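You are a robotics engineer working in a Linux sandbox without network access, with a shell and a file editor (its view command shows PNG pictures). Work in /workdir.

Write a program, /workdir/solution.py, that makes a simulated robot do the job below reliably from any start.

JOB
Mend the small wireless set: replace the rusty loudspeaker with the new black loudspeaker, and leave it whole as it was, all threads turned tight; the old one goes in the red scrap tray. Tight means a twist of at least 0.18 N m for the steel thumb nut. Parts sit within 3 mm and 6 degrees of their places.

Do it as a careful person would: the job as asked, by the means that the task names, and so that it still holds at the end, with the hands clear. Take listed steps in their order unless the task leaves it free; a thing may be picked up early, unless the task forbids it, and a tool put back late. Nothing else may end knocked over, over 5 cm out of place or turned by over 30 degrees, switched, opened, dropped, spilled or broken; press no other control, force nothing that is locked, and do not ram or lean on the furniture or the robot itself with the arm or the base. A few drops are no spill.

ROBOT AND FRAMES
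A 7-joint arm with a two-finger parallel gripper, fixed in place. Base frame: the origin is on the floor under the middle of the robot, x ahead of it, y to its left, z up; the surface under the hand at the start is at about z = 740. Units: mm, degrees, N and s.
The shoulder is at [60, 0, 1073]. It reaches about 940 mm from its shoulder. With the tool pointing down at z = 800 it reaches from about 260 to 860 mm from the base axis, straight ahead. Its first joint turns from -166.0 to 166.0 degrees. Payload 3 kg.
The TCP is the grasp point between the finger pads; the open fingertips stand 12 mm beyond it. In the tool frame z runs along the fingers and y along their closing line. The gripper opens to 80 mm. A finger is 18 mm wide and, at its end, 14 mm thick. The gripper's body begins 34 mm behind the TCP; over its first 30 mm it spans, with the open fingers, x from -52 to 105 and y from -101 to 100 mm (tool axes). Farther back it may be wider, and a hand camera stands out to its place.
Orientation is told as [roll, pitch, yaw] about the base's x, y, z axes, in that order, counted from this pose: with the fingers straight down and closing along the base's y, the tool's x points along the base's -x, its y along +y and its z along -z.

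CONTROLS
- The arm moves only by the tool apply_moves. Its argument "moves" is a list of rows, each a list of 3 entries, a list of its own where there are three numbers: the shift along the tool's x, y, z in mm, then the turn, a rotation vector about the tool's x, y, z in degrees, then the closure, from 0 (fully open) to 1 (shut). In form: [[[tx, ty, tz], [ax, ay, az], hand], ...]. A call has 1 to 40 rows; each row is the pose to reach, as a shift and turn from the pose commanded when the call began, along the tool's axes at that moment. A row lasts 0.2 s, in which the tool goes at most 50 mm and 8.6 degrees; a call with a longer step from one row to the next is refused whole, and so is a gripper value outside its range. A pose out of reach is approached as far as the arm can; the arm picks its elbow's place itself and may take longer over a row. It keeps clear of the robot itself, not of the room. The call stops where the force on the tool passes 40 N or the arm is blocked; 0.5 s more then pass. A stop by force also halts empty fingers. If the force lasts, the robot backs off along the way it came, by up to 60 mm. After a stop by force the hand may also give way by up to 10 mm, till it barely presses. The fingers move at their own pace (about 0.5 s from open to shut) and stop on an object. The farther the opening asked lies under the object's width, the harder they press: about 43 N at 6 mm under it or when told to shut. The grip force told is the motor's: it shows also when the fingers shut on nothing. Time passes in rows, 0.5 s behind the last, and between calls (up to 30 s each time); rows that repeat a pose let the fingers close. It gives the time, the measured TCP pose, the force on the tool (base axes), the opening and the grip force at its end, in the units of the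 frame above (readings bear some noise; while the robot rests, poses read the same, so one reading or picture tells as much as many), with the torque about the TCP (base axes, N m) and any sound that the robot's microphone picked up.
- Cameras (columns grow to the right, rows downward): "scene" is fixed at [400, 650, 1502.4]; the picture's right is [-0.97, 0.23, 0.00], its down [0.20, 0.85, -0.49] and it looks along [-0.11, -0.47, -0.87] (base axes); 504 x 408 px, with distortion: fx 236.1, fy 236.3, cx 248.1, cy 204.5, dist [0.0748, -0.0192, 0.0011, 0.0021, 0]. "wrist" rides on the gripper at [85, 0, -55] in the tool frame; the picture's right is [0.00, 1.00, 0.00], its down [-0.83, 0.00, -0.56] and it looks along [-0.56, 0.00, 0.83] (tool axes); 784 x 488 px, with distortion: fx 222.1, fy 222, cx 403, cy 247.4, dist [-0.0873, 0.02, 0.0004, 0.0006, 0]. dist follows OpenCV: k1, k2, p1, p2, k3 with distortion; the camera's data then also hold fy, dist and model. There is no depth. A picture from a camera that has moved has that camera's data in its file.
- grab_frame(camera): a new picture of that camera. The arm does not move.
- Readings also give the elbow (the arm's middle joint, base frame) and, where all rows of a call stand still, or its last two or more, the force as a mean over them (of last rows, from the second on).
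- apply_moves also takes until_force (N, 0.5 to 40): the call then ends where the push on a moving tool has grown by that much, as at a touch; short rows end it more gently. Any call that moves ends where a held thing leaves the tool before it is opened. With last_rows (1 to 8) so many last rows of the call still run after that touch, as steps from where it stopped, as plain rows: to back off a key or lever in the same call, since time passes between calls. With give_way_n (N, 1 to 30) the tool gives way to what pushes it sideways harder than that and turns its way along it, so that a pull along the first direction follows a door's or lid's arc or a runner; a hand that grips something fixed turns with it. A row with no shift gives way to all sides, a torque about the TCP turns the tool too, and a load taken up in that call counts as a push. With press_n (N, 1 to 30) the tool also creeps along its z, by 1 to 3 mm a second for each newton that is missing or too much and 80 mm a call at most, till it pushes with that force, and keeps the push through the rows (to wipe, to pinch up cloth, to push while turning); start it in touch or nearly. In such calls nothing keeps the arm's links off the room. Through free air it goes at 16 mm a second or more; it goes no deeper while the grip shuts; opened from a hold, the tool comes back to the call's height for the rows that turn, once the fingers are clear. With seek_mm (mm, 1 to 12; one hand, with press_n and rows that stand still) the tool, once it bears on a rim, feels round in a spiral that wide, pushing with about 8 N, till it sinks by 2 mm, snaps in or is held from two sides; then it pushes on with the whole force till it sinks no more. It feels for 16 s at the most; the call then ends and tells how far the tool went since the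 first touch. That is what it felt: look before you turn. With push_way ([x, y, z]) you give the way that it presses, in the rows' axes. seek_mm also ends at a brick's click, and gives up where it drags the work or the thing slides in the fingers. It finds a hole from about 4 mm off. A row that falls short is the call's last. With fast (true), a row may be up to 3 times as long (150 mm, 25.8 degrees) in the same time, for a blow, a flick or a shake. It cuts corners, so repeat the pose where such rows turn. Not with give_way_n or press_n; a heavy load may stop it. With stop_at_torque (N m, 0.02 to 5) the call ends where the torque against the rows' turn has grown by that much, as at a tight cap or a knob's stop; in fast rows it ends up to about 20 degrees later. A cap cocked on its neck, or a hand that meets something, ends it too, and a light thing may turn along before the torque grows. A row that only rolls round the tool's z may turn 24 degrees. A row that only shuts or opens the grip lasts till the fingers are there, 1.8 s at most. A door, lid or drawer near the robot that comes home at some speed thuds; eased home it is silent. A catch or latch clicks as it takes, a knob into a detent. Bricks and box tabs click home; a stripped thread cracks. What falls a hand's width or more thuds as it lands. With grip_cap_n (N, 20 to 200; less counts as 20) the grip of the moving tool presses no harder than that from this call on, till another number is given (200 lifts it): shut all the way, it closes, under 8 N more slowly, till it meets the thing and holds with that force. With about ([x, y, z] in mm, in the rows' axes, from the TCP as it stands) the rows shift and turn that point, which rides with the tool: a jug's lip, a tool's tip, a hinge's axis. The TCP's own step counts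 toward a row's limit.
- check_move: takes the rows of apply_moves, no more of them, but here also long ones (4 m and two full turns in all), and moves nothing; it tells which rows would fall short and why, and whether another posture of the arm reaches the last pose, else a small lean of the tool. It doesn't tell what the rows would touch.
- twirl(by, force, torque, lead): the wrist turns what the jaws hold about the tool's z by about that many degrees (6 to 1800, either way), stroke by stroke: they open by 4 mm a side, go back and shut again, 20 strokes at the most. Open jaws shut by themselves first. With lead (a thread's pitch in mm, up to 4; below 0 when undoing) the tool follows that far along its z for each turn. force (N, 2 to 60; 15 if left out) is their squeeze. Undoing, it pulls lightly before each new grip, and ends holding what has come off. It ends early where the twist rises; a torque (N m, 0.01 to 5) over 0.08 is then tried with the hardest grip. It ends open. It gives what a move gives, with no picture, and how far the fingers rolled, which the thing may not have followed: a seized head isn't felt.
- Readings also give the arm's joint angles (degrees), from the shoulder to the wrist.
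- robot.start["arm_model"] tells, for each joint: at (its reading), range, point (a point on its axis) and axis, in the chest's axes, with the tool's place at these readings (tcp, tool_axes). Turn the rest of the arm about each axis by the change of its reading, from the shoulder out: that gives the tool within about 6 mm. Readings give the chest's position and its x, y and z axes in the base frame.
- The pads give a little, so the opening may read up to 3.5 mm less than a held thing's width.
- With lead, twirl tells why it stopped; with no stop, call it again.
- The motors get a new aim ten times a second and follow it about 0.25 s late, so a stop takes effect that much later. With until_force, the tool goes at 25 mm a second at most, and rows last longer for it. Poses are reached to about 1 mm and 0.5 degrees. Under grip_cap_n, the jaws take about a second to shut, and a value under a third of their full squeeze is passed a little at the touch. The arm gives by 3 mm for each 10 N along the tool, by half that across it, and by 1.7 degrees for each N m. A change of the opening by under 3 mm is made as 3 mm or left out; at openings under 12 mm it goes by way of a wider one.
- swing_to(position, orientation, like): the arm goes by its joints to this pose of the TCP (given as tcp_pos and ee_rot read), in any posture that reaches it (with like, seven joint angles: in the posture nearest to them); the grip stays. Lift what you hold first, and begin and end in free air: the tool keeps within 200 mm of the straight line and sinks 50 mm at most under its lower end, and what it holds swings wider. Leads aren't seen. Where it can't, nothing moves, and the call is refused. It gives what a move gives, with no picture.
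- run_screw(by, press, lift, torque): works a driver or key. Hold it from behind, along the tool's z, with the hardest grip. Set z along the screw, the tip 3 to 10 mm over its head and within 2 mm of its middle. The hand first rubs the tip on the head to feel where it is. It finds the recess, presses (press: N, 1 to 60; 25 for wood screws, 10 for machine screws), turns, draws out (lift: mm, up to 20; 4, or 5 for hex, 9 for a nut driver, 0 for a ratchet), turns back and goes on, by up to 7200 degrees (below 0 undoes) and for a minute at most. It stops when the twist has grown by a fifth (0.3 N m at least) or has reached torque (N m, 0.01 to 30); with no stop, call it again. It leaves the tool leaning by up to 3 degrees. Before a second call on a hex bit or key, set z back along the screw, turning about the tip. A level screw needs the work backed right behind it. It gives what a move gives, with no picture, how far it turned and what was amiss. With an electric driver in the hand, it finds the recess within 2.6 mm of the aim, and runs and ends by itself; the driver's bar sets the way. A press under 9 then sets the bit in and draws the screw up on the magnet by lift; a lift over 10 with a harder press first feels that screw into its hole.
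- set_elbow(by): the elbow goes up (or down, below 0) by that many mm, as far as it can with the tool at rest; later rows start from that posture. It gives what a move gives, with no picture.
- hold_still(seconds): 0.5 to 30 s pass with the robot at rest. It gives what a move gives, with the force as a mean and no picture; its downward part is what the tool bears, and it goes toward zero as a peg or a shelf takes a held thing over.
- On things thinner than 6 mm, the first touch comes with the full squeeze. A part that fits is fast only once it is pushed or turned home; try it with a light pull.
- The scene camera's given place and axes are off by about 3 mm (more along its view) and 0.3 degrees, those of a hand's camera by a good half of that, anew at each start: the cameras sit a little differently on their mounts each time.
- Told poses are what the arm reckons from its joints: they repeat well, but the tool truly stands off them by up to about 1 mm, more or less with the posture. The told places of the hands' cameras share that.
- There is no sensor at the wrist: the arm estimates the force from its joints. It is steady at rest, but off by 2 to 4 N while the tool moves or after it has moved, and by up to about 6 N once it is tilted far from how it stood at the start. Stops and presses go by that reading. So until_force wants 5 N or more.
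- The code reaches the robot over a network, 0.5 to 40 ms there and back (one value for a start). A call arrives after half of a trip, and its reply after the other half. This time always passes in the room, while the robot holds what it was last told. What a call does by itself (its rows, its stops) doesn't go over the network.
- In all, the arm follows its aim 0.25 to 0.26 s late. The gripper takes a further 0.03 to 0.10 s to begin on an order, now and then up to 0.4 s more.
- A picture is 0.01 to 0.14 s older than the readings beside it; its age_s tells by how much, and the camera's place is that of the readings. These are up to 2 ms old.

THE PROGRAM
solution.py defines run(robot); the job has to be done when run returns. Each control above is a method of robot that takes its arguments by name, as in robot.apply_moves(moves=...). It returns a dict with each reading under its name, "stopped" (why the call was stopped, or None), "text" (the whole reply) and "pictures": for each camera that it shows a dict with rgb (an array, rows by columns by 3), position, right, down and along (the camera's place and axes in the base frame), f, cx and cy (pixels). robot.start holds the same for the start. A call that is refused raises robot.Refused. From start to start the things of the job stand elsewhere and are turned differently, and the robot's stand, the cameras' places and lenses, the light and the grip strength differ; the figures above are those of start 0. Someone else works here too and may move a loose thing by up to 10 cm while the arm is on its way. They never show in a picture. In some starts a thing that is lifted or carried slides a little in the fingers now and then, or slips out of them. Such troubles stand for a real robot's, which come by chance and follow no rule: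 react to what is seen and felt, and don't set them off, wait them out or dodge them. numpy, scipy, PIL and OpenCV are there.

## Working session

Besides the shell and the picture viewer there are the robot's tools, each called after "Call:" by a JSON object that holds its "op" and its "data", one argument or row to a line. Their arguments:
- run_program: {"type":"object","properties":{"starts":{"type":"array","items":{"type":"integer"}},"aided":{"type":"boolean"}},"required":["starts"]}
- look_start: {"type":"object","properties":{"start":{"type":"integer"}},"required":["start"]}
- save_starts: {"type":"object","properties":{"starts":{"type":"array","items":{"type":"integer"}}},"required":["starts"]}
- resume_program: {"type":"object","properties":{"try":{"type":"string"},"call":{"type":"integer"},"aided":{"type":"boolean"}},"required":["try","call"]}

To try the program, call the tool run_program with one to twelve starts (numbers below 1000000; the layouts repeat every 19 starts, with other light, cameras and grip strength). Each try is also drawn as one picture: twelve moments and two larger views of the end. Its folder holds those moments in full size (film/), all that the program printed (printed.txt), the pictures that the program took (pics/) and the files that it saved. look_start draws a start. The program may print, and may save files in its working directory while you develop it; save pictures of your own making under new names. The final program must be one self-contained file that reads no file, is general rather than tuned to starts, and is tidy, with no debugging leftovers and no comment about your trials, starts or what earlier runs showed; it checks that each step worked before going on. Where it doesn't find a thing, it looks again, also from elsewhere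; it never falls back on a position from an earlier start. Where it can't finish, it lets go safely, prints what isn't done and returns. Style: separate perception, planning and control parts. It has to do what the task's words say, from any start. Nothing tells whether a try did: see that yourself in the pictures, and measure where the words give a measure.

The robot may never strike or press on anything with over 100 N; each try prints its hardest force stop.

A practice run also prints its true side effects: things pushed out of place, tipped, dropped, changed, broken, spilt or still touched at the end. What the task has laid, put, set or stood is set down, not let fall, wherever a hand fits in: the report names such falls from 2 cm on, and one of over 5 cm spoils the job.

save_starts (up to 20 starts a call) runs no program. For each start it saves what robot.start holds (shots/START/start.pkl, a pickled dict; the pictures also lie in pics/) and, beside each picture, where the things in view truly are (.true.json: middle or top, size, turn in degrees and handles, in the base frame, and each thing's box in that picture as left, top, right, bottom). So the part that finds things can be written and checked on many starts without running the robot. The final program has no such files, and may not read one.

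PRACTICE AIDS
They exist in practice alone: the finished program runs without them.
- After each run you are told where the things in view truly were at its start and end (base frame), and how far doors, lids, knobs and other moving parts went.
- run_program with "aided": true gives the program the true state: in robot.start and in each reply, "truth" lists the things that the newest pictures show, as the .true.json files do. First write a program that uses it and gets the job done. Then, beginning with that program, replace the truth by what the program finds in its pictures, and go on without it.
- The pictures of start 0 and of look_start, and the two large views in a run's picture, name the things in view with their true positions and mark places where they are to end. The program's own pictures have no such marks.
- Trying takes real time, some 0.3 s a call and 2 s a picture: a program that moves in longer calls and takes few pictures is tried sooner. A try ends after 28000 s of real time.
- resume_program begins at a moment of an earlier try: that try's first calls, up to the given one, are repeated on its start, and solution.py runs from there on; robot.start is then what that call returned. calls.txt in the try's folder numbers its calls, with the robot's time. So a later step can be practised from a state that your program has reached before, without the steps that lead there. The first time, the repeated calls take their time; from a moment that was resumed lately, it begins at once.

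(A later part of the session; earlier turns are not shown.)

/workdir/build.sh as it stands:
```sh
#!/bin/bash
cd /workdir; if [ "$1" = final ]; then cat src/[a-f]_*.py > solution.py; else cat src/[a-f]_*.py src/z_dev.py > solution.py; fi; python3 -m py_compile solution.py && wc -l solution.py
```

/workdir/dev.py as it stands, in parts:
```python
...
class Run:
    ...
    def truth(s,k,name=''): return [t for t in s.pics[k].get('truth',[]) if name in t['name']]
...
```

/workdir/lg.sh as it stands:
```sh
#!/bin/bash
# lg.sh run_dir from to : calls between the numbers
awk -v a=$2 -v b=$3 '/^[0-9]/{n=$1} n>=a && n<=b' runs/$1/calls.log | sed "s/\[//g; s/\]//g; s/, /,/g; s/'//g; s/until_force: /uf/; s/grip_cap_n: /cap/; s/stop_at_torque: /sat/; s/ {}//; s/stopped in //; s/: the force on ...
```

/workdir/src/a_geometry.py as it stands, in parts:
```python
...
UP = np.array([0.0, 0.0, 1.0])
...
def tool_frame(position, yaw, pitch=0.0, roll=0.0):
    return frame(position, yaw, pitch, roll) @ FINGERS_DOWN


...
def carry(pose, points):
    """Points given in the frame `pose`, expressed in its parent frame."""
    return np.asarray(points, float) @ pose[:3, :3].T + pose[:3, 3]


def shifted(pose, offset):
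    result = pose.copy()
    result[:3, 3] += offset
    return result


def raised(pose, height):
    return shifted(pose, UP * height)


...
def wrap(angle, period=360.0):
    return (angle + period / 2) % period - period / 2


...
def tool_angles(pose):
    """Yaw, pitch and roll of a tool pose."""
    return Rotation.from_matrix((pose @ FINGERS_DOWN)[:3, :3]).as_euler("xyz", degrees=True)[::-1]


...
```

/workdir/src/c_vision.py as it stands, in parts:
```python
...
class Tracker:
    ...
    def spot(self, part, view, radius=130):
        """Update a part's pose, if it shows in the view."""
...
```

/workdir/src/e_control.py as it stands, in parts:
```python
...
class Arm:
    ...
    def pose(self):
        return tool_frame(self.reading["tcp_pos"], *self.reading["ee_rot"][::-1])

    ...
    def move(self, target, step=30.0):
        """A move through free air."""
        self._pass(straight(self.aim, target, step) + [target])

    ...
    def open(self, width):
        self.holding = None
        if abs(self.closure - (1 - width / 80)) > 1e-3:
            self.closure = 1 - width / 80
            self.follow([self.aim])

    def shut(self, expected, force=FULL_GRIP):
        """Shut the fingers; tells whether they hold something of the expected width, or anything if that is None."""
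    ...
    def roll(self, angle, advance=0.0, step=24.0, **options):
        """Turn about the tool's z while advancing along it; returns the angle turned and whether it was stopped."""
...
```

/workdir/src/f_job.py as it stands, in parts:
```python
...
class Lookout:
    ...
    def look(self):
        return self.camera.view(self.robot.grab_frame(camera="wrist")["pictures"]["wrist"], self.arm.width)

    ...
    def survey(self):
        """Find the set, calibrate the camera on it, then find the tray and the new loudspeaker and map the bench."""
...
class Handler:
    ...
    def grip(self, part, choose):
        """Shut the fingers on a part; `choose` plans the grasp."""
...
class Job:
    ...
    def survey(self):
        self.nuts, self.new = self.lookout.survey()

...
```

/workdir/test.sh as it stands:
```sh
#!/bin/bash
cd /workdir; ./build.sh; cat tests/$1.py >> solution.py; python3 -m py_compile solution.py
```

Call:
{"op": "run_program", "data": {
  "starts": [24,26,27,37,19,22,33,36,25,32],
  "aided": true
}}

```text
start 24: the program ran to its end; ended at 1745 s after 1213 calls; force stops 1, the hardest at 319 N; side effects: none; picture: runs/031_start24/film.png
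truly, at the start (base frame, mm): midget radio cabinet middle [761.0, 230.0, 798.0], turned -69.0 degrees; new black loudspeaker middle [520.0, 330.0, 764.0], turned 130.0 degrees; midget back cover middle [768.0, 233.0, 848.0], turned -69.0 degrees; steel thumb nut middle [742.0, 300.0, 848.0], turned -69.0 degrees; steel thumb nut middle [794.0, 166.0, 848.0], turned -69.0 degrees; red scrap tray top [605.0, 527.0, 744.0], turned -119.0 degrees; red scrap tray middle [605.0, 527.0, 754.0], turned 61.0 degrees
truly, at the end (base frame, mm): midget radio cabinet middle [781.0, 199.0, 798.0], turned -64.0 degrees; midget back cover middle [787.0, 202.0, 848.0], turned -63.0 degrees; steel thumb nut middle [755.0, 267.0, 848.0], turned 76.0 degrees; steel thumb nut middle [819.0, 138.0, 848.0], turned -94.0 degrees; rusty loudspeaker middle [605.0, 528.0, 768.0], turned -45.0 degrees; red scrap tray top [605.0, 527.0, 744.0], turned -119.0 degrees; radio leaflet middle [1007.0, 482.0, 873.0], turned -37.0 degrees; red scrap tray middle [605.0, 527.0, 754.0], turned 61.0 degrees; silver valve screen middle [1056.0, -45.0, 771.0], turned -45.0 degrees
[353 t536 p56] !TROUBLE a thumb nut does not come off [804.4, 151.5, 855.6]
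[607 t912 p91] !TROUBLE a thumb nut does not come off [815.3, 144.3, 861.1]
[789 t1195 p135] !reach again new loudspeaker [521. 329. 740.]
[881 t1313 p153] !probes clamp 4
[926 t1366 p160] !probes shelf 4
[985 t1436 p172] !probes thumb nut 2
[1112 t1604 p192] !probes thumb nut 4
The set is mended.
[1213 t1745 p209] !END cpu 78

start 26: the program ran to its end; ended at 921 s after 642 calls; force stops 0; side effects: none; picture: runs/031_start26/film.png
truly, at the start (base frame, mm): midget radio cabinet middle [771.0, 291.0, 798.0], turned -62.0 degrees; new black loudspeaker middle [405.0, 506.0, 764.0], turned -86.0 degrees; midget back cover middle [777.0, 295.0, 848.0], turned -62.0 degrees; steel thumb nut middle [743.0, 358.0, 848.0], turned -62.0 degrees; steel thumb nut middle [811.0, 231.0, 848.0], turned -62.0 degrees; red scrap tray top [576.0, 663.0, 744.0], turned 135.0 degrees
truly, at the end (base frame, mm): midget radio cabinet middle [766.0, 292.0, 798.0], turned -61.0 degrees; midget back cover middle [773.0, 296.0, 848.0], turned -61.0 degrees; steel thumb nut middle [738.0, 359.0, 848.0], turned 97.0 degrees; steel thumb nut middle [807.0, 233.0, 848.0], turned 121.0 degrees; rusty loudspeaker middle [571.0, 660.0, 768.0], turned -73.0 degrees; red scrap tray top [576.0, 663.0, 744.0], turned 135.0 degrees; radio leaflet middle [923.0, 542.0, 873.0], turned -38.0 degrees; silver valve screen middle [985.0, 26.0, 771.0], turned -45.0 degrees; silver valve screen middle [1039.0, 80.0, 771.0], turned -45.0 degrees
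[272 t439 p64] !reach again new loudspeaker [404. 506. 740.]
[455 t662 p100] !probes thumb nut 5
The set is mended.
[642 t921 p135] !END cpu 64

start 27: the program ran to its end; ended at 1831 s after 1268 calls; force stops 1, the hardest at 457 N; side effects: none; picture: runs/031_start27/film.png
truly, at the start (base frame, mm): midget radio cabinet middle [547.0, 220.0, 798.0], turned -49.0 degrees; new black loudspeaker middle [338.0, 501.0, 764.0], turned 114.0 degrees; midget back cover middle [552.0, 225.0, 848.0], turned -49.0 degrees; steel thumb nut middle [505.0, 279.0, 848.0], turned -49.0 degrees; steel thumb nut middle [600.0, 171.0, 848.0], turned -49.0 degrees; red scrap tray top [470.0, 628.0, 744.0], turned 135.0 degrees
truly, at the end (base frame, mm): midget radio cabinet middle [520.0, 231.0, 798.0], turned -41.0 degrees; midget back cover middle [525.0, 237.0, 848.0], turned -41.0 degrees; steel thumb nut middle [470.0, 283.0, 848.0], turned -42.0 degrees; steel thumb nut middle [579.0, 190.0, 848.0], turned 103.0 degrees; rusty loudspeaker middle [469.0, 629.0, 768.0], turned -18.0 degrees; red scrap tray top [470.0, 628.0, 744.0], turned 135.0 degrees; red scrap tray middle [470.0, 628.0, 754.0], turned -45.0 degrees; radio leaflet middle [861.0, 515.0, 873.0], turned -42.0 degrees
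[284 t421 p43] !TROUBLE a thumb nut does not come off [500.6, 290.4, 855.2]
[538 t787 p78] !TROUBLE a thumb nut does not come off [491.6, 289.2, 855.4]
[918 t1355 p151] !reach again new loudspeaker [337. 501. 740.]
The set is mended.
[1268 t1831 p220] !END cpu 83

start 37: the program ran to its end; ended at 913 s after 642 calls; force stops 0; side effects: none; picture: runs/031_start37/film.png
truly, at the start (base frame, mm): midget radio cabinet middle [706.0, 237.0, 798.0], turned -13.0 degrees; new black loudspeaker middle [383.0, 463.0, 764.0], turned -152.0 degrees; midget back cover middle [707.0, 244.0, 848.0], turned -13.0 degrees; steel thumb nut middle [637.0, 260.0, 848.0], turned -13.0 degrees; steel thumb nut middle [777.0, 227.0, 848.0], turned -13.0 degrees; red scrap tray top [505.0, 663.0, 744.0], turned 135.0 degrees
truly, at the end (base frame, mm): midget radio cabinet middle [709.0, 235.0, 798.0], turned -12.0 degrees; midget back cover middle [711.0, 243.0, 848.0], turned -12.0 degrees; steel thumb nut middle [641.0, 257.0, 848.0], turned 76.0 degrees; steel thumb nut middle [781.0, 227.0, 848.0], turned 137.0 degrees; rusty loudspeaker middle [497.0, 657.0, 768.0], turned 130.0 degrees; red scrap tray top [505.0, 663.0, 744.0], turned 135.0 degrees; radio leaflet middle [849.0, 478.0, 873.0], turned -45.0 degrees; silver valve screen middle [914.0, 26.0, 771.0], turned -45.0 degrees; silver valve screen middle [968.0, 80.0, 771.0], turned -45.0 degrees; grey valve middle [998.0, -8.0, 783.0], turned -35.0 degrees; glass valve middle [1044.0, 37.0, 792.0], turned -60.0 degrees; cream tuning drum middle [953.0, -54.0, 758.0], turned -45.0 degrees
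[271 t422 p64] !reach again new loudspeaker [383. 463. 740.]
[558 t792 p118] !probes thumb nut 5
[642 t913 p134] !TROUBLE the thumb nut does not show on its seat [711.2, 241.9, 939.7]
Stopped: the thumb nut does not show on its seat.  Not done: check the result.
[642 t913 p134] !END cpu 64

start 19: the program ran to its end; ended at 899 s after 629 calls; force stops 0; side effects: none; picture: runs/031_start19/film.png
truly, at the start (base frame, mm): midget radio cabinet middle [706.0, 221.0, 798.0], turned -103.0 degrees; new black loudspeaker middle [451.0, 429.0, 764.0], turned -24.0 degrees; midget back cover middle [713.0, 219.0, 848.0], turned -103.0 degrees; steel thumb nut middle [729.0, 289.0, 848.0], turned -103.0 degrees; steel thumb nut middle [698.0, 149.0, 848.0], turned -103.0 degrees; red scrap tray top [576.0, 593.0, 744.0], turned 135.0 degrees
truly, at the end (base frame, mm): midget radio cabinet middle [702.0, 217.0, 798.0], turned -102.0 degrees; midget back cover middle [709.0, 215.0, 848.0], turned -101.0 degrees; steel thumb nut middle [723.0, 287.0, 848.0], turned -7.0 degrees; steel thumb nut middle [694.0, 145.0, 848.0], turned -27.0 degrees; rusty loudspeaker middle [576.0, 592.0, 768.0], turned 65.0 degrees; red scrap tray top [576.0, 593.0, 744.0], turned 135.0 degrees; radio leaflet middle [941.0, 381.0, 873.0], turned -43.0 degrees; silver valve screen middle [985.0, -45.0, 771.0], turned -45.0 degrees; silver valve screen middle [1039.0, 9.0, 771.0], turned -45.0 degrees; red scrap tray middle [576.0, 593.0, 754.0], turned -45.0 degrees
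[271 t423 p64] !reach again new loudspeaker [450. 429. 740.]
[332 t504 p78] !reach again clamp [395. 422. 740.]
[371 t560 p88] !slid shelf 0.93/12 [ 0.83 -0.62 27.39] d [-0.1  0.  -4.4  0.   0.3 -0. ] w 9.7 err[-0.2  0.2  0.5] dyaw-0.2 tilt0.
The set is mended.
[629 t899 p137] !END cpu 70

start 22: the program ran to its end; ended at 879 s after 609 calls; force stops 0; side effects: none; picture: runs/031_start22/film.png
truly, at the start (base frame, mm): midget radio cabinet middle [607.0, 414.0, 798.0], turned -52.0 degrees; new black loudspeaker middle [331.0, 467.0, 764.0], turned 104.0 degrees; midget back cover middle [613.0, 419.0, 848.0], turned -52.0 degrees; steel thumb nut middle [568.0, 475.0, 848.0], turned -52.0 degrees; steel thumb nut middle [658.0, 363.0, 848.0], turned -52.0 degrees; red scrap tray top [505.0, 663.0, 744.0], turned 135.0 degrees
truly, at the end (base frame, mm): midget radio cabinet middle [599.0, 410.0, 798.0], turned -52.0 degrees; midget back cover middle [605.0, 415.0, 848.0], turned -52.0 degrees; steel thumb nut middle [561.0, 471.0, 848.0], turned 49.0 degrees; steel thumb nut middle [649.0, 358.0, 848.0], turned -5.0 degrees; rusty loudspeaker middle [497.0, 656.0, 768.0], turned 163.0 degrees; red scrap tray top [505.0, 663.0, 744.0], turned 135.0 degrees; radio leaflet middle [860.0, 548.0, 873.0], turned -47.0 degrees; red scrap tray middle [505.0, 663.0, 754.0], turned -45.0 degrees
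[272 t424 p64] !reach again new loudspeaker [331. 466. 740.]
The set is mended.
[609 t878 p134] !END cpu 65

start 33: the program ran to its end; ended at 983 s after 712 calls; force stops 0; side effects: none; picture: runs/031_start33/film.png
truly, at the start (base frame, mm): midget radio cabinet middle [654.0, -214.0, 798.0], turned -81.0 degrees; new black loudspeaker middle [707.0, 63.0, 764.0], turned -76.0 degrees; midget back cover middle [661.0, -213.0, 848.0], turned -81.0 degrees; steel thumb nut middle [649.0, -142.0, 848.0], turned -81.0 degrees; steel thumb nut middle [672.0, -284.0, 848.0], turned -81.0 degrees; red scrap tray top [926.0, 112.0, 744.0], turned 90.0 degrees
truly, at the end (base frame, mm): midget radio cabinet middle [654.0, -213.0, 798.0], turned -80.0 degrees; midget back cover middle [661.0, -211.0, 848.0], turned -81.0 degrees; steel thumb nut middle [649.0, -141.0, 848.0], turned 14.0 degrees; steel thumb nut middle [674.0, -283.0, 848.0], turned -42.0 degrees; rusty loudspeaker middle [921.0, 115.0, 768.0], turned 132.0 degrees; red scrap tray top [926.0, 112.0, 744.0], turned 90.0 degrees; radio leaflet middle [1047.0, -221.0, 873.0], turned -90.0 degrees
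[273 t428 p64] !reach again new loudspeaker [708.  64. 740.]
[352 t523 p76] !probes clamp 5
[437 t621 p89] !probes shelf 5
[455 t642 p93] !TROUBLE the part has left the fingers [560.3, 399.9, 884.4]
[621 t854 p124] !probes thumb nut 4
The set is mended.
[712 t983 p141] !END cpu 71

start 36: the program ran to its end; ended at 869 s after 600 calls; force stops 0; side effects: none; picture: runs/031_start36/film.png
truly, at the start (base frame, mm): midget radio cabinet middle [575.0, 318.0, 798.0], turned 2.0 degrees; new black loudspeaker middle [331.0, 460.0, 764.0], turned -62.0 degrees; midget back cover middle [575.0, 325.0, 848.0], turned 2.0 degrees; steel thumb nut middle [503.0, 323.0, 848.0], turned 2.0 degrees; steel thumb nut middle [647.0, 327.0, 848.0], turned 2.0 degrees; red scrap tray top [450.0, 602.0, 744.0], turned -146.0 degrees; red scrap tray middle [450.0, 602.0, 754.0], turned 34.0 degrees
truly, at the end (base frame, mm): midget radio cabinet middle [568.0, 314.0, 798.0], turned 2.0 degrees; midget back cover middle [567.0, 322.0, 848.0], turned 2.0 degrees; steel thumb nut middle [496.0, 319.0, 848.0], turned 154.0 degrees; steel thumb nut middle [639.0, 324.0, 848.0], turned 116.0 degrees; rusty loudspeaker middle [449.0, 603.0, 768.0], turned 26.0 degrees; red scrap tray top [450.0, 602.0, 744.0], turned -146.0 degrees; red scrap tray middle [450.0, 602.0, 754.0], turned 34.0 degrees; radio leaflet middle [812.0, 589.0, 873.0], turned -50.0 degrees
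[271 t422 p64] !reach again new loudspeaker [330. 459. 740.]
The set is mended.
[600 t869 p133] !END cpu 65

start 25: the program ran to its end; ended at 944 s after 665 calls; force stops 0; side effects: none; picture: runs/031_start25/film.png
truly, at the start (base frame, mm): midget radio cabinet middle [767.0, 210.0, 798.0], turned -68.0 degrees; new black loudspeaker middle [491.0, 286.0, 764.0], turned -113.0 degrees; midget back cover middle [773.0, 213.0, 848.0], turned -68.0 degrees; steel thumb nut middle [746.0, 280.0, 848.0], turned -68.0 degrees; steel thumb nut middle [800.0, 146.0, 848.0], turned -68.0 degrees; red scrap tray top [540.0, 557.0, 744.0], turned 135.0 degrees
truly, at the end (base frame, mm): midget radio cabinet middle [757.0, 208.0, 798.0], turned -69.0 degrees; midget back cover middle [764.0, 209.0, 848.0], turned -69.0 degrees; steel thumb nut middle [739.0, 278.0, 848.0], turned 62.0 degrees; steel thumb nut middle [789.0, 143.0, 848.0], turned 71.0 degrees; rusty loudspeaker middle [542.0, 559.0, 768.0], turned -28.0 degrees; red scrap tray top [540.0, 557.0, 744.0], turned 135.0 degrees; radio leaflet middle [932.0, 458.0, 873.0], turned -45.0 degrees; silver valve screen middle [1003.0, -26.0, 771.0], turned -45.0 degrees; silver valve screen middle [950.0, -80.0, 771.0], turned -45.0 degrees
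[271 t431 p64] !reach again new loudspeaker [490. 286. 740.]
The set is mended.
[665 t944 p136] !END cpu 66

start 32: the program ran to its end; ended at 969 s after 648 calls; force stops 0; side effects: none; picture: runs/031_start32/film.png
truly, at the start (base frame, mm): midget radio cabinet middle [656.0, 393.0, 798.0], turned 10.0 degrees; new black loudspeaker middle [422.0, 544.0, 764.0], turned 78.0 degrees; midget back cover middle [655.0, 400.0, 848.0], turned 10.0 degrees; steel thumb nut middle [584.0, 388.0, 848.0], turned 10.0 degrees; steel thumb nut middle [726.0, 412.0, 848.0], turned 10.0 degrees; red scrap tray top [505.0, 734.0, 744.0], turned 135.0 degrees
truly, at the end (base frame, mm): midget radio cabinet middle [653.0, 396.0, 798.0], turned 10.0 degrees; midget back cover middle [652.0, 404.0, 848.0], turned 10.0 degrees; steel thumb nut middle [581.0, 390.0, 848.0], turned 111.0 degrees; steel thumb nut middle [723.0, 415.0, 848.0], turned -175.0 degrees; rusty loudspeaker middle [500.0, 730.0, 768.0], turned -177.0 degrees; red scrap tray top [505.0, 734.0, 744.0], turned 135.0 degrees; radio leaflet middle [888.0, 634.0, 873.0], turned -42.0 degrees; red scrap tray middle [505.0, 734.0, 754.0], turned -45.0 degrees; silver valve screen middle [914.0, 97.0, 771.0], turned -45.0 degrees; silver valve screen middle [968.0, 151.0, 771.0], turned -45.0 degrees
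[198 t310 p44] !slid shelf 0.90/12 [ 0.15  0.66 25.27] d [ 0.  -0.2 -3.3 -0.2 -0.1 -0.1] w 9.7 err[-0.4  0.4  0.1] dyaw0.2 tilt0.3
[273 t432 p64] !reach again new loudspeaker [422. 544. 740.]
[303 t475 p72] !reach again clamp [432. 296. 740.]
[370 t567 p87] !TROUBLE the part has left the fingers [628.3, 70.3, 868.4]
The set is mended.
[648 t969 p141] !END cpu 95
```

```bash
cd /workdir && for s in 24 27; do grep -v "^ " runs/031_start$s/calls.log | grep -v "row [0-9]*: the torque\|w[0-9.]* J\[[^]]*\] $" | cut -c1-250 | grep -v "until_force" | head -5; done; ./lg.sh 031_start27 33 70 140 | grep -v "cab True"
```

```text
106 apply 7 {} t169.6 [794.3, 164.6, 858.8] [0.0, 0.6, 73.0] F[-1.4, -3.0, -2.5] T[-0.06, -0.32, 0.02] w24.7 J[10, 51, 3, 72, -4, 57, -58] stopped in row 3: the force on the tool passed its limit at 319 N (the readings are from a
37 apply 7 {} t61.2 [505.1, 283.7, 861.2] [-0.2, -0.6, 79.3] F[-4.7, -1.7, -4.6] T[-0.15, 0.23, -0.24] w25.0 J[30, 16, 2, 132, -1, 31, -46] stopped in row 2: the force on the tool passed its limit at 457 N (the readings are from a
33 grab_ 0 t55.2 504.1,279.6,884.1 -0.1,0.0,77.3 F0.7,-1.1,0.5 T-0.07,0.02,-0.12 w44.1 J31,13,2,133,-1,34,-44 
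 # seat thumb nut True 0.52/3 -0.49 0.05 0.48 0. 0. 0. err-0.7 0.3 -0. dyaw0.0 tilt0.0/0
34 apply 6 {uf9} t57.3 504.5,279.2,865.0 -0.1,0.0,77.3 F-0.7,-2.2,0.4 T0.23,-0.13,-0.07 w44.1 J30,16,2,133,-1,32,-44 
35 apply 6 {uf9} t59.0 504.4,279.6,855.3 -0.1,0.0,77.3 F-0.9,-1.4,0.6 T0.08,-0.3,-0.05 w44.1 J30,17,2,133,-1,30,-44 
36 apply 1 {cap200} t60.4 504.6,279.5,855.5 -0.1,0.0,77.3 F-0.6,-0.6,1.9 T-0.03,-0.07,-0.13 w25.0 J30,17,2,133,-1,30,-44 
37 apply 7 t61.2 505.1,283.7,861.2 -0.2,-0.6,79.3 F-4.7,-1.7,-4.6 T-0.15,0.23,-0.24 w25.0 J30,16,2,132,-1,31,-46 row 2: the force on the too
38 apply 1 t62.5 505.0,283.6,861.1 -0.1,-0.6,79.3 F1.3,0.2,-0.1 T-0.25,0.02,-0.14 w37.8 J30,16,2,132,-1,31,-46 
39 apply 7 t64.5 507.8,284.6,864.1 0.9,0.4,-70.6 F1.2,-0.6,-0.2 T-0.09,0.02,-0.11 w37.8 J52,17,-19,132,11,31,95 
40 grab_ 0 t64.5 507.8,284.6,864.1 0.9,0.4,-70.6 F1.2,-0.6,-0.2 T-0.09,0.02,-0.11 w37.8 J52,17,-19,132,11,31,95 
 # seat thumb nut True 0.87/3 0.3 0.05 0.49 0. 0. 0. err-0.6 0.1 -0. dyaw0.0 tilt0.0/0
41 apply 2 t65.8 506.2,280.0,857.5 0.5,0.1,-70.2 F1.2,-2.1,-0.1 T-0.06,0.04,-0.21 w37.8 J54,18,-21,132,13,31,93 
42 apply 1 {cap200} t66.7 504.9,279.8,857.2 0.3,0.1,-70.1 F-2.3,-1.4,-0.4 T-0.04,-0.21,-0.15 w25.0 J54,18,-21,132,13,31,93 
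43 apply 12 t69.6 505.9,280.2,858.6 0.0,0.6,-144.3 F0.0,0.7,1.2 T-0.11,-0.02,-0.26 w24.6 J6,18,25,132,-15,31,-173 
44 apply 1 t70.5 506.0,280.3,858.6 0.0,0.6,-143.7 F-1.1,0.0,0.1 T-0.12,-0.14,0.0 w37.4 J6,18,25,132,-15,31,-174 
45 apply 12 t73.5 506.3,280.1,858.6 0.5,-0.3,-60.9 F-0.5,-0.1,-0.8 T-0.18,-0.15,0.03 w37.4 J51,18,-18,132,10,31,86 
46 grab_ 0 t73.5 506.3,280.1,858.6 0.5,-0.3,-60.9 F-0.5,-0.1,-0.8 T-0.18,-0.15,0.03 w37.4 J51,18,-18,132,10,31,86 
 # seat thumb nut True 0.89/3 0.25 0.08 0.79 0. 0. 0. err-0.6 0.8 0.3 dyaw0.0 tilt0.0/0
47 apply 2 t74.8 507.2,280.6,858.4 0.5,-0.3,-60.3 F-0.6,-2.3,-0.3 T-0.01,-0.33,-0.03 w37.4 J50,18,-18,132,10,31,86 
48 apply 1 {cap200} t75.7 506.1,280.3,858.1 0.3,-0.3,-60.2 F-1.7,-2.7,0.3 T-0.22,0.08,-0.1 w24.6 J50,18,-18,132,10,31,86 
49 apply 12 t78.6 507.5,281.6,858.9 0.0,0.8,-142.2 F2.3,2.1,-0.9 T-0.09,0.02,-0.64 w24.6 J5,19,26,132,-15,31,-175 
50 apply 1 t79.5 507.4,281.1,859.1 0.1,0.4,-141.6 F0.8,-0.3,-1.4 T-0.12,0.09,-0.2 w37.4 J5,19,26,132,-16,32,-175 
51 apply 12 t82.5 507.7,280.9,859.5 0.7,-0.3,-60.6 F-1.8,0.7,1.1 T-0.2,-0.16,-0.11 w37.4 J51,18,-18,132,10,31,86 
52 grab_ 0 t82.5 507.7,280.9,859.5 0.7,-0.3,-60.6 F-1.8,0.7,1.1 T-0.2,-0.16,-0.11 w37.4 J51,18,-18,132,10,31,86 
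 # seat thumb nut True 0.91/3 0.32 0.14 0.29 0. 0. 0. err-0.9 0.9 -0.2 dyaw0.0 tilt0.0/0
53 apply 2 t83.7 508.0,282.0,857.7 0.7,-0.3,-60.1 F-0.7,-0.3,1.8 T-0.24,-0.19,-0.01 w37.4 J51,18,-18,132,10,31,85 
54 apply 1 {cap200} t84.7 507.1,281.6,857.7 0.5,-0.3,-59.9 F-2.3,-2.1,0.6 T-0.17,-0.2,-0.07 w24.6 J51,18,-18,132,10,31,85 
55 apply 12 t87.6 507.7,281.6,858.3 0.2,0.6,-142.0 F-2.4,-4.2,-0.7 T-0.23,-0.09,-0.43 w24.6 J5,19,26,132,-16,32,-174 
56 apply 1 t88.9 507.8,281.7,858.4 0.2,0.5,-141.9 F0.5,-1.2,-1.3 T-0.21,-0.05,-0.1 w37.4 J5,19,26,132,-16,32,-174 
57 apply 12 t91.9 507.9,282.1,858.1 0.5,-0.2,-59.6 F1.6,0.0,-1.4 T-0.26,-0.02,-0.01 w37.4 J50,18,-17,132,10,31,85 
58 grab_ 0 t91.9 507.9,282.1,858.1 0.5,-0.2,-59.6 F1.6,0.0,-1.4 T-0.26,-0.02,-0.01 w37.4 J50,18,-17,132,10,31,85 
 # seat thumb nut True 0.92/3 0.37 0.1 0.49 0. 0. 0. err-0.5 0.8 -0. dyaw0.0 tilt0.0/0
59 apply 2 t93.2 509.2,283.6,857.3 0.5,-0.2,-59.1 F-1.0,-1.6,-0.5 T0.0,-0.35,0.03 w37.4 J50,18,-17,132,10,31,85 
60 apply 1 {cap200} t94.1 508.1,282.9,857.1 0.3,-0.2,-58.9 F-4.9,-3.1,-0.2 T0.16,-0.41,0.04 w24.6 J50,18,-17,132,10,31,84 
61 apply 12 t97.1 509.5,283.3,858.6 0.1,0.5,-142.0 F2.0,-1.3,-1.1 T-0.26,0.11,-0.34 w24.6 J4,19,27,131,-16,32,-174 
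62 apply 1 t98.0 509.5,283.4,858.6 0.1,0.5,-141.5 F0.8,-1.4,0.3 T-0.03,0.08,-0.13 w37.4 J4,19,27,131,-16,32,-175 
63 apply 12 t101.0 509.2,282.9,858.5 0.4,0.0,-59.9 F1.0,0.2,0.4 T-0.11,-0.06,-0.17 w37.4 J50,18,-17,132,10,31,85 
64 grab_ 0 t101.0 509.2,282.9,858.5 0.4,0.0,-59.9 F1.0,0.2,0.4 T-0.11,-0.06,-0.17 w37.4 J50,18,-17,132,10,31,85 
 # seat thumb nut True 0.89/3 0.37 0.01 0.85 0. 0. 0. err-0.2 0.5 0.3 dyaw0.0 tilt0.0/0
65 apply 2 t102.2 510.0,283.7,858.8 0.4,0.0,-59.4 F-0.4,0.4,-0.5 T-0.29,-0.14,-0.15 w37.4 J50,18,-17,131,10,31,84 
66 apply 1 {cap200} t103.2 509.1,283.3,858.5 0.2,0.0,-59.2 F-4.9,-1.2,2.9 T-0.44,0.12,-0.08 w24.6 J50,18,-17,131,10,32,84 
67 apply 12 t106.1 510.6,284.5,858.9 0.0,0.6,-142.4 F-1.2,-0.3,0.8 T-0.3,-0.08,-0.47 w24.6 J3,20,28,131,-18,32,-173 
68 apply 1 t107.0 510.5,283.0,859.1 0.0,0.6,-141.8 F-0.3,-1.7,1.4 T-0.26,0.06,-0.1 w37.4 J2,20,28,131,-17,32,-174 
69 apply 12 t110.0 510.5,283.5,859.4 0.6,0.0,-59.2 F-0.8,0.0,0.4 T-0.23,-0.07,-0.17 w37.4 J50,18,-17,131,10,31,84 
70 grab_ 0 t110.0 510.5,283.5,859.4 0.6,0.0,-59.2 F-0.8,0.0,0.4 T-0.23,-0.07,-0.17 w37.4 J50,18,-17,131,10,31,84 
 # seat thumb nut True 0.92/3 0.27 0.02 0.66 0. 0. 0. err-0.7 0.6 0.2 dyaw0.0 tilt0.0/0
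```

```bash
cd /workdir && python3 -c "
from dev import *
for st,ks,xy in ((27,range(9,95),(505,279)),(24,range(21,105),(794,166))):
    r=Run(31,st); out=[]
    for k in ks:
        T=[t for t in r.truth(k,'thumb nut') if 'goal' not in t['name'] and t['centre'][2]>800 and np.hypot(t['centre'][0]-xy[0],t['centre'][1]-xy[1])<60]; C=r.truth(k,'radio cabinet')
        if T and C: out.append('%d:%d/%d'%(k,wrap(T[0]['yaw']-C[0]['yaw']),T[0]['centre'][2]-840))
    print(st,' '.join(out))
print(r.truth(22,'thumb nut')[0])
"; ./lg.sh 031_start24 102 108 140 | grep -v "cab True"; grep "^37 \|^36 " runs/031_start27/calls.log | cut -c150-; grep -i "force\|nut" runs/031_start27/printed.txt | head
```

```text
27 9:0/8 10:0/8 11:-83/8 12:-82/8 13:-81/8 14:-81/8 15:-80/8 16:-79/8 17:-79/8 18:-78/8 19:-77/8 20:-76/8 21:-77/8 22:-76/8 23:-75/8 24:-74/8 25:-73/8 26:-73/8 27:-72/8 28:-71/8 29:-70/8 30:-70/8 31:-70/8 32:-69/8 33:-68/8 34:-68/8 35:-67/8 36:-66/8 37:-66/8 38:-65/8 39:-64/8 40:-63/8 41:-63/8 42:-62/8 43:-62/8 44:-62/8 45:-62/8 46:-62/8 47:-61/8 48:-60/8 49:-59/8 50:-59/8 51:-58/8 52:-57/8 53:-56/8 54:-56/8 55:-54/8 56:-53/8 57:-52/8 58:-51/8 59:-50/8 60:-50/8 61:-49/8 62:-48/8 63:-48/8 64:-47/8 65:-46/8 66:-45/8 67:-45/8 68:-44/8 69:-43/8 70:-42/8 71:-43/8 72:-42/8 73:-41/8 74:-40/8 75:-40/8 76:-39/8 77:-38/8 78:-38/8 79:-38/8 80:-38/8 81:-38/8 82:-37/8 83:-36/8 84:-35/8 85:-34/8 86:-33/8 87:-34/8 88:-33/8 89:-32/8 90:-30/8 91:-29/8 92:-29/8 93:-27/8 94:-25/8
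24 21:0/8 22:0/8 23:0/8 24:-78/8 25:-77/8 26:-76/8 27:-76/8 28:-75/8 29:-74/8 30:-74/8 31:-73/8 32:-71/8 33:-70/8 34:-70/8 35:-70/8 36:-69/8 37:-68/8 38:-67/8 39:-66/8 40:-65/8 41:-63/8 42:-62/8 43:-61/8 44:-59/8 45:-58/8 46:-57/8 47:-56/8 48:-55/8 49:-54/8 50:-52/8 51:-52/8 52:-51/8 53:-49/8 54:-49/8 55:-49/8 56:-47/8 57:-48/8 58:-48/8 59:-48/8 60:-47/8 61:-46/8 62:-46/8 63:-45/8 64:-44/8 65:-43/8 66:-42/8 67:-41/8 68:-40/8 69:-39/8 70:-38/8 71:-38/8 72:-37/8 73:-36/8 74:-35/8 75:-33/8 76:-31/8 77:-30/8 78:-29/8 79:-28/8 80:-26/8 81:-25/8 82:-23/8 83:-22/8 84:38/8 85:-48/8 86:-134/9 87:143/10 88:62/11 89:-21/11 90:-104/12 91:173/13 92:174/13 93:174/13 94:174/13 95:-39/13 96:-120/14 97:159/14 98:78/14 99:-1/14 100:-86/14 101:-167/14 102:112/14 103:31/35
{'name': 'steel thumb nut', 'centre': [570.0, 90.0, 747.0], 'size': [26.0, 26.0, 15.0], 'yaw': 83.0, 'tilt': 0, 'foot_top_z': [740.0, 755.0]}
102 apply 2 t164.3 793.8,165.5,885.3 -0.1,0.1,57.8 F1.2,0.1,-2.4 T-0.08,-0.09,-0.24 w43.6 J11,49,2,72,-2,59,-44 
103 apply 6 {uf9} t166.0 793.8,165.0,865.4 -0.1,0.1,57.8 F0.0,0.6,-0.7 T-0.02,-0.07,-0.28 w43.6 J12,50,1,72,-1,57,-45 
104 apply 6 {uf9} t167.8 793.7,165.9,854.8 -0.1,0.1,57.8 F-1.3,1.5,-0.8 T-0.18,-0.09,-0.23 w43.6 J12,52,1,72,-1,56,-45 
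105 apply 1 {cap200} t168.7 793.5,166.0,855.0 0.0,0.1,57.9 F-2.6,1.5,-0.3 T-0.16,-0.1,-0.17 w24.8 J12,51,1,72,-1,56,-45 
106 apply 7 t169.6 794.3,164.6,858.8 0.0,0.6,73.0 F-1.4,-3.0,-2.5 T-0.06,-0.32,0.02 w24.7 J10,51,3,72,-4,57,-58 row 3: the force on the tool
107 apply 1 t170.5 794.6,166.1,860.0 -0.4,0.2,73.0 F-0.3,0.4,0.3 T0.11,-0.22,-0.03 w37.7 J11,51,3,72,-4,57,-58 
108 apply 7 t172.5 794.8,165.7,859.2 0.1,-0.3,-88.8 F-0.6,0.4,-0.9 T-0.07,-0.25,0.11 w37.7 J28,54,-23,71,21,59,92 
, -44] 
n row 2: the force on the tool passed its limit at 457 N (the readings are from a
[284 t421 p43] !TROUBLE a thumb nut does not come off [500.6, 290.4, 855.2]
[538 t787 p78] !TROUBLE a thumb nut does not come off [491.6, 289.2, 855.4]
```

```bash
cd /workdir && for d in runs/02[89]_* runs/031_*; do echo -n "$(basename $d): "; grep -B3 "!slid\|left the fingers" $d/steps.log | awk '/TAKE|PARK|INSERT|LAY_IN|SCREW/{ctx=$4} /!slid/{printf "%s slid(%s %s) ",$1,ctx,$5} /left the/{printf "%s DROP(%s) ",$1,ctx}'; echo; done | sed 's/_start/_/' | paste - - | column -t -s$'\t' | cut -c1-200; grep -h "!slid" runs/02[89]_*/steps.log runs/031_*/steps.log | sed 's/.*!slid//; s/\[[^]]*\] d//; s/err.*//; s/  */ /g'
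```

```text
 clamp 0.86/12 [ 1.2 -0.8 -5.1 -1.1 -0.7 0.1] w 13.8 
 old loudspeaker 0.69/12 [-0.1 -0.7 -4.8 -0.1 0.5 -3. ] w 50.8 
 back cover 0.97/20 [-0.4 3.6 0.1 11.2 1.2 1.1] w 20.8 
 thumb nut 0.57/12 [-2.5 5.2 -7.7 -9.1 -4.8 0. ] w 24.8 
 thumb nut 0.53/12 [ -1.7 2.8 -7.2 -16.7 -8.7 0. ] w 24.8 
 shelf 0.84/12 [ 0.2 -0.1 -5.7 -0.2 -0.3 -0.1] w 9.5 
 thumb nut 0.74/12 [ 0.7 0.4 -7.2 0.2 -1.1 0. ] w 24.1 
 shelf 0.71/12 [-0.1 -0. -5.1 0.1 0.2 -0.1] w 9.7 
 clamp 0.86/12 [-2.9 -4.5 -4.1 -3.6 2.4 -0.6] w 13.6 
 clamp 0.75/12 [-2.7 -3. 0.5 -1.9 1.5 -0.3] w 13.8 
 shelf 0.98/12 [-4.1 0. 1.1 -0. 11.9 0.1] w 9.8 
 shelf 0.85/12 [-0.1 0.1 -6.9 0.3 0.2 0.2] w 9.4 
 shelf 0.93/12 [-0.1 0. -4.4 0. 0.3 -0. ] w 9.7 
 shelf 0.90/12 [ 0. -0.2 -3.3 -0.2 -0.1 -0.1] w 9.7 bash: column: command not found
```

```bash
cd /workdir && for d in runs/02[89]_* runs/031_*; do echo -n "$(basename $d | sed s/start//): "; awk '/TAKE|PARK|INSERT|LAY_IN|SCREW/{ctx=$4} /!slid/{printf "%s slid(%s %s) ",$1,ctx,$5} /left the/{printf "%s DROP(%s) ",$1,ctx}' $d/steps.log; echo -n " | "; done
```

```text
028_1: [152 DROP(PARK) [235 slid(PARK clamp) [258 slid(LAY_IN_TRAY old)  | 028_10: [174 slid(PARK back)  | 028_11: [412 slid(INSERT thumb) [414 slid(INSERT thumb)  | 028_12: [355 slid(INSERT shelf)  | 028_13:  | 028_16:  | 028_2:  | 028_4: [153 slid(PARK thumb) [196 slid(PARK shelf)  | 028_5: [215 slid(TAKE clamp)  | 028_6: [215 slid(TAKE clamp)  | 028_8: [198 slid(PARK shelf)  | 028_9:  | 029_10:  | 029_15:  | 029_16:  | 029_17:  | 029_18:  | 029_4: [190 DROP(TAKE)  | 029_5: [166 DROP(TAKE)  | 029_6: [193 slid(PARK shelf) [364 DROP(TAKE)  | 029_7:  | 029_8:  | 029_9:  | 031_19: [371 slid(INSERT shelf)  | 031_22:  | 031_24:  | 031_25:  | 031_26:  | 031_27:  | 031_32: [198 slid(PARK shelf) [370 DROP(INSERT)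  | 031_33: [455 DROP(INSERT)  | 031_36:  | 031_37:  | 
```

```bash
cd /workdir && cat > tests/cyc.py <<'EOF'

def main(job,tap):
    job.survey(); arm=job.arm; h=job.handler; rng=np.random.default_rng()
    f=open('cyc.txt','w')
    for nut in job.nuts:
        h.grip(nut,job.planner.grasp_on_seat); home=arm.aim
        def state():
            job.lookout.look(); T=[t for t in tap.truth if 'thumb nut' in t['name'] and 'goal' not in t['name']]; C=[t for t in tap.truth if 'radio cabinet' in t['name']]
            return int(wrap(min(T,key=lambda t:np.linalg.norm(nut.pose[:2,3]-t['centre'][:2]))['yaw']-C[0]['yaw']))
        out=[]
        for k in range(30):
            p0=arm.pose
            _,st=arm.roll(-96,-0.27)
            if st: out.append(f"STOP@{k} {arm.reading['stopped'][:70]} {state()}"); break
            arm.roll(96,0.27); arm.open(38)
            if k%5==4:
                s=state(); out.append(s)
                job.tracker.spot(nut,job.lookout.look())
                if s<-40: break
                if s>3: arm.shut(25); arm.roll(s); arm.open(38)
                home=tool_frame(carry(nut.pose,UP*14.5),tool_angles(home)[0])
            arm.move(shifted(home,rng.normal(0,.4,3))); arm.shut(25)
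        print(*out); arm.open(44); arm.move(raised(arm.aim,60))
EOF
./test.sh cyc
```

```text
2238 solution.py
```

Call:
{"op": "run_program", "data": {
  "starts": [24,27,5,8],
  "aided": true
}}

```text
start 24: the program ran to its end; ended at 409 s after 372 calls; force stops 0; side effects: none; picture: runs/032_start24/film.png
truly, at the start (base frame, mm): midget radio cabinet middle [761.0, 230.0, 798.0], turned -69.0 degrees; new black loudspeaker middle [520.0, 330.0, 764.0], turned 130.0 degrees; midget back cover middle [768.0, 233.0, 848.0], turned -69.0 degrees; steel thumb nut middle [742.0, 300.0, 848.0], turned -69.0 degrees; steel thumb nut middle [794.0, 166.0, 848.0], turned -69.0 degrees; red scrap tray top [605.0, 527.0, 744.0], turned -119.0 degrees; red scrap tray middle [605.0, 527.0, 754.0], turned 61.0 degrees
truly, at the end (base frame, mm): midget radio cabinet middle [760.0, 229.0, 798.0], turned -68.0 degrees; new black loudspeaker middle [520.0, 330.0, 764.0], turned 130.0 degrees; midget back cover middle [767.0, 231.0, 848.0], turned -68.0 degrees; steel thumb nut middle [740.0, 298.0, 848.0], turned -66.0 degrees; steel thumb nut middle [794.0, 165.0, 848.0], turned -76.0 degrees; red scrap tray top [605.0, 527.0, 744.0], turned -119.0 degrees; silver valve screen middle [1056.0, -45.0, 771.0], turned -45.0 degrees; silver valve screen middle [1109.0, 9.0, 771.0], turned -45.0 degrees; radio leaflet middle [1007.0, 482.0, 873.0], turned -37.0 degrees; red scrap tray middle [605.0, 527.0, 754.0], turned 61.0 degrees
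2 2 2 1 2 2
-8 -8 -8 -8 -8 -8
[372 t409 p36] !END cpu 22

start 27: the program ran to its end; ended at 214 s after 185 calls; force stops 0; side effects: none; picture: runs/032_start27/film.png
truly, at the start (base frame, mm): midget radio cabinet middle [547.0, 220.0, 798.0], turned -49.0 degrees; new black loudspeaker middle [338.0, 501.0, 764.0], turned 114.0 degrees; midget back cover middle [552.0, 225.0, 848.0], turned -49.0 degrees; steel thumb nut middle [505.0, 279.0, 848.0], turned -49.0 degrees; steel thumb nut middle [600.0, 171.0, 848.0], turned -49.0 degrees; red scrap tray top [470.0, 628.0, 744.0], turned 135.0 degrees
truly, at the end (base frame, mm): midget radio cabinet middle [544.0, 223.0, 798.0], turned -46.0 degrees; new black loudspeaker middle [338.0, 501.0, 764.0], turned 114.0 degrees; midget back cover middle [549.0, 228.0, 848.0], turned -46.0 degrees; steel thumb nut middle [499.0, 280.0, 848.0], turned -114.0 degrees; steel thumb nut middle [599.0, 176.0, 848.0], turned -109.0 degrees; red scrap tray top [470.0, 628.0, 744.0], turned 135.0 degrees; silver valve screen middle [879.0, -9.0, 771.0], turned -45.0 degrees; silver valve screen middle [933.0, 45.0, 771.0], turned -45.0 degrees; radio leaflet middle [861.0, 515.0, 873.0], turned -42.0 degrees; cream tuning drum middle [918.0, -89.0, 758.0], turned -45.0 degrees; grey valve middle [963.0, -44.0, 783.0], turned -35.0 degrees
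-69
3 5 4 -63
[185 t214 p22] !END cpu 19

start 5: the program ran to its end; ended at 411 s after 378 calls; force stops 0; side effects: none; picture: runs/032_start5/film.png
truly, at the start (base frame, mm): midget radio cabinet middle [761.0, 230.0, 798.0], turned -69.0 degrees; new black loudspeaker middle [520.0, 330.0, 764.0], turned 130.0 degrees; midget back cover middle [768.0, 233.0, 848.0], turned -69.0 degrees; steel thumb nut middle [742.0, 300.0, 848.0], turned -69.0 degrees; steel thumb nut middle [794.0, 166.0, 848.0], turned -69.0 degrees; red scrap tray top [605.0, 527.0, 744.0], turned -119.0 degrees
truly, at the end (base frame, mm): midget radio cabinet middle [765.0, 229.0, 798.0], turned -70.0 degrees; new black loudspeaker middle [520.0, 330.0, 764.0], turned 130.0 degrees; midget back cover middle [772.0, 232.0, 848.0], turned -70.0 degrees; steel thumb nut middle [747.0, 299.0, 848.0], turned -67.0 degrees; steel thumb nut middle [796.0, 164.0, 848.0], turned -76.0 degrees; red scrap tray top [605.0, 527.0, 744.0], turned -119.0 degrees; silver valve screen middle [1056.0, -45.0, 771.0], turned -45.0 degrees; silver valve screen middle [1109.0, 9.0, 771.0], turned -45.0 degrees; radio leaflet middle [1007.0, 482.0, 873.0], turned -37.0 degrees; grey valve middle [1140.0, -79.0, 783.0], turned -35.0 degrees; red scrap tray middle [605.0, 527.0, 754.0], turned 61.0 degrees
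2 2 4 3 4 3
-6 -6 -6 -7 -6 -6
[378 t411 p36] !END cpu 22

start 8: the program ran to its end; ended at 414 s after 390 calls; force stops 0; side effects: none; picture: runs/032_start8/film.png
truly, at the start (base frame, mm): midget radio cabinet middle [547.0, 220.0, 798.0], turned -49.0 degrees; new black loudspeaker middle [338.0, 501.0, 764.0], turned 114.0 degrees; midget back cover middle [552.0, 225.0, 848.0], turned -49.0 degrees; steel thumb nut middle [505.0, 279.0, 848.0], turned -49.0 degrees; steel thumb nut middle [600.0, 171.0, 848.0], turned -49.0 degrees; red scrap tray top [470.0, 628.0, 744.0], turned 135.0 degrees
truly, at the end (base frame, mm): midget radio cabinet middle [537.0, 224.0, 798.0], turned -48.0 degrees; new black loudspeaker middle [338.0, 501.0, 764.0], turned 114.0 degrees; midget back cover middle [542.0, 229.0, 848.0], turned -48.0 degrees; steel thumb nut middle [494.0, 282.0, 848.0], turned -57.0 degrees; steel thumb nut middle [591.0, 175.0, 848.0], turned -48.0 degrees; red scrap tray top [470.0, 628.0, 744.0], turned 135.0 degrees; silver valve screen middle [879.0, -9.0, 771.0], turned -45.0 degrees; silver valve screen middle [933.0, 45.0, 771.0], turned -45.0 degrees; radio leaflet middle [861.0, 515.0, 873.0], turned -42.0 degrees; cream tuning drum middle [918.0, -89.0, 758.0], turned -45.0 degrees
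-6 -8 -8 -9 -8 -9
4 4 5 4 4 4
[390 t414 p36] !END cpu 22
```

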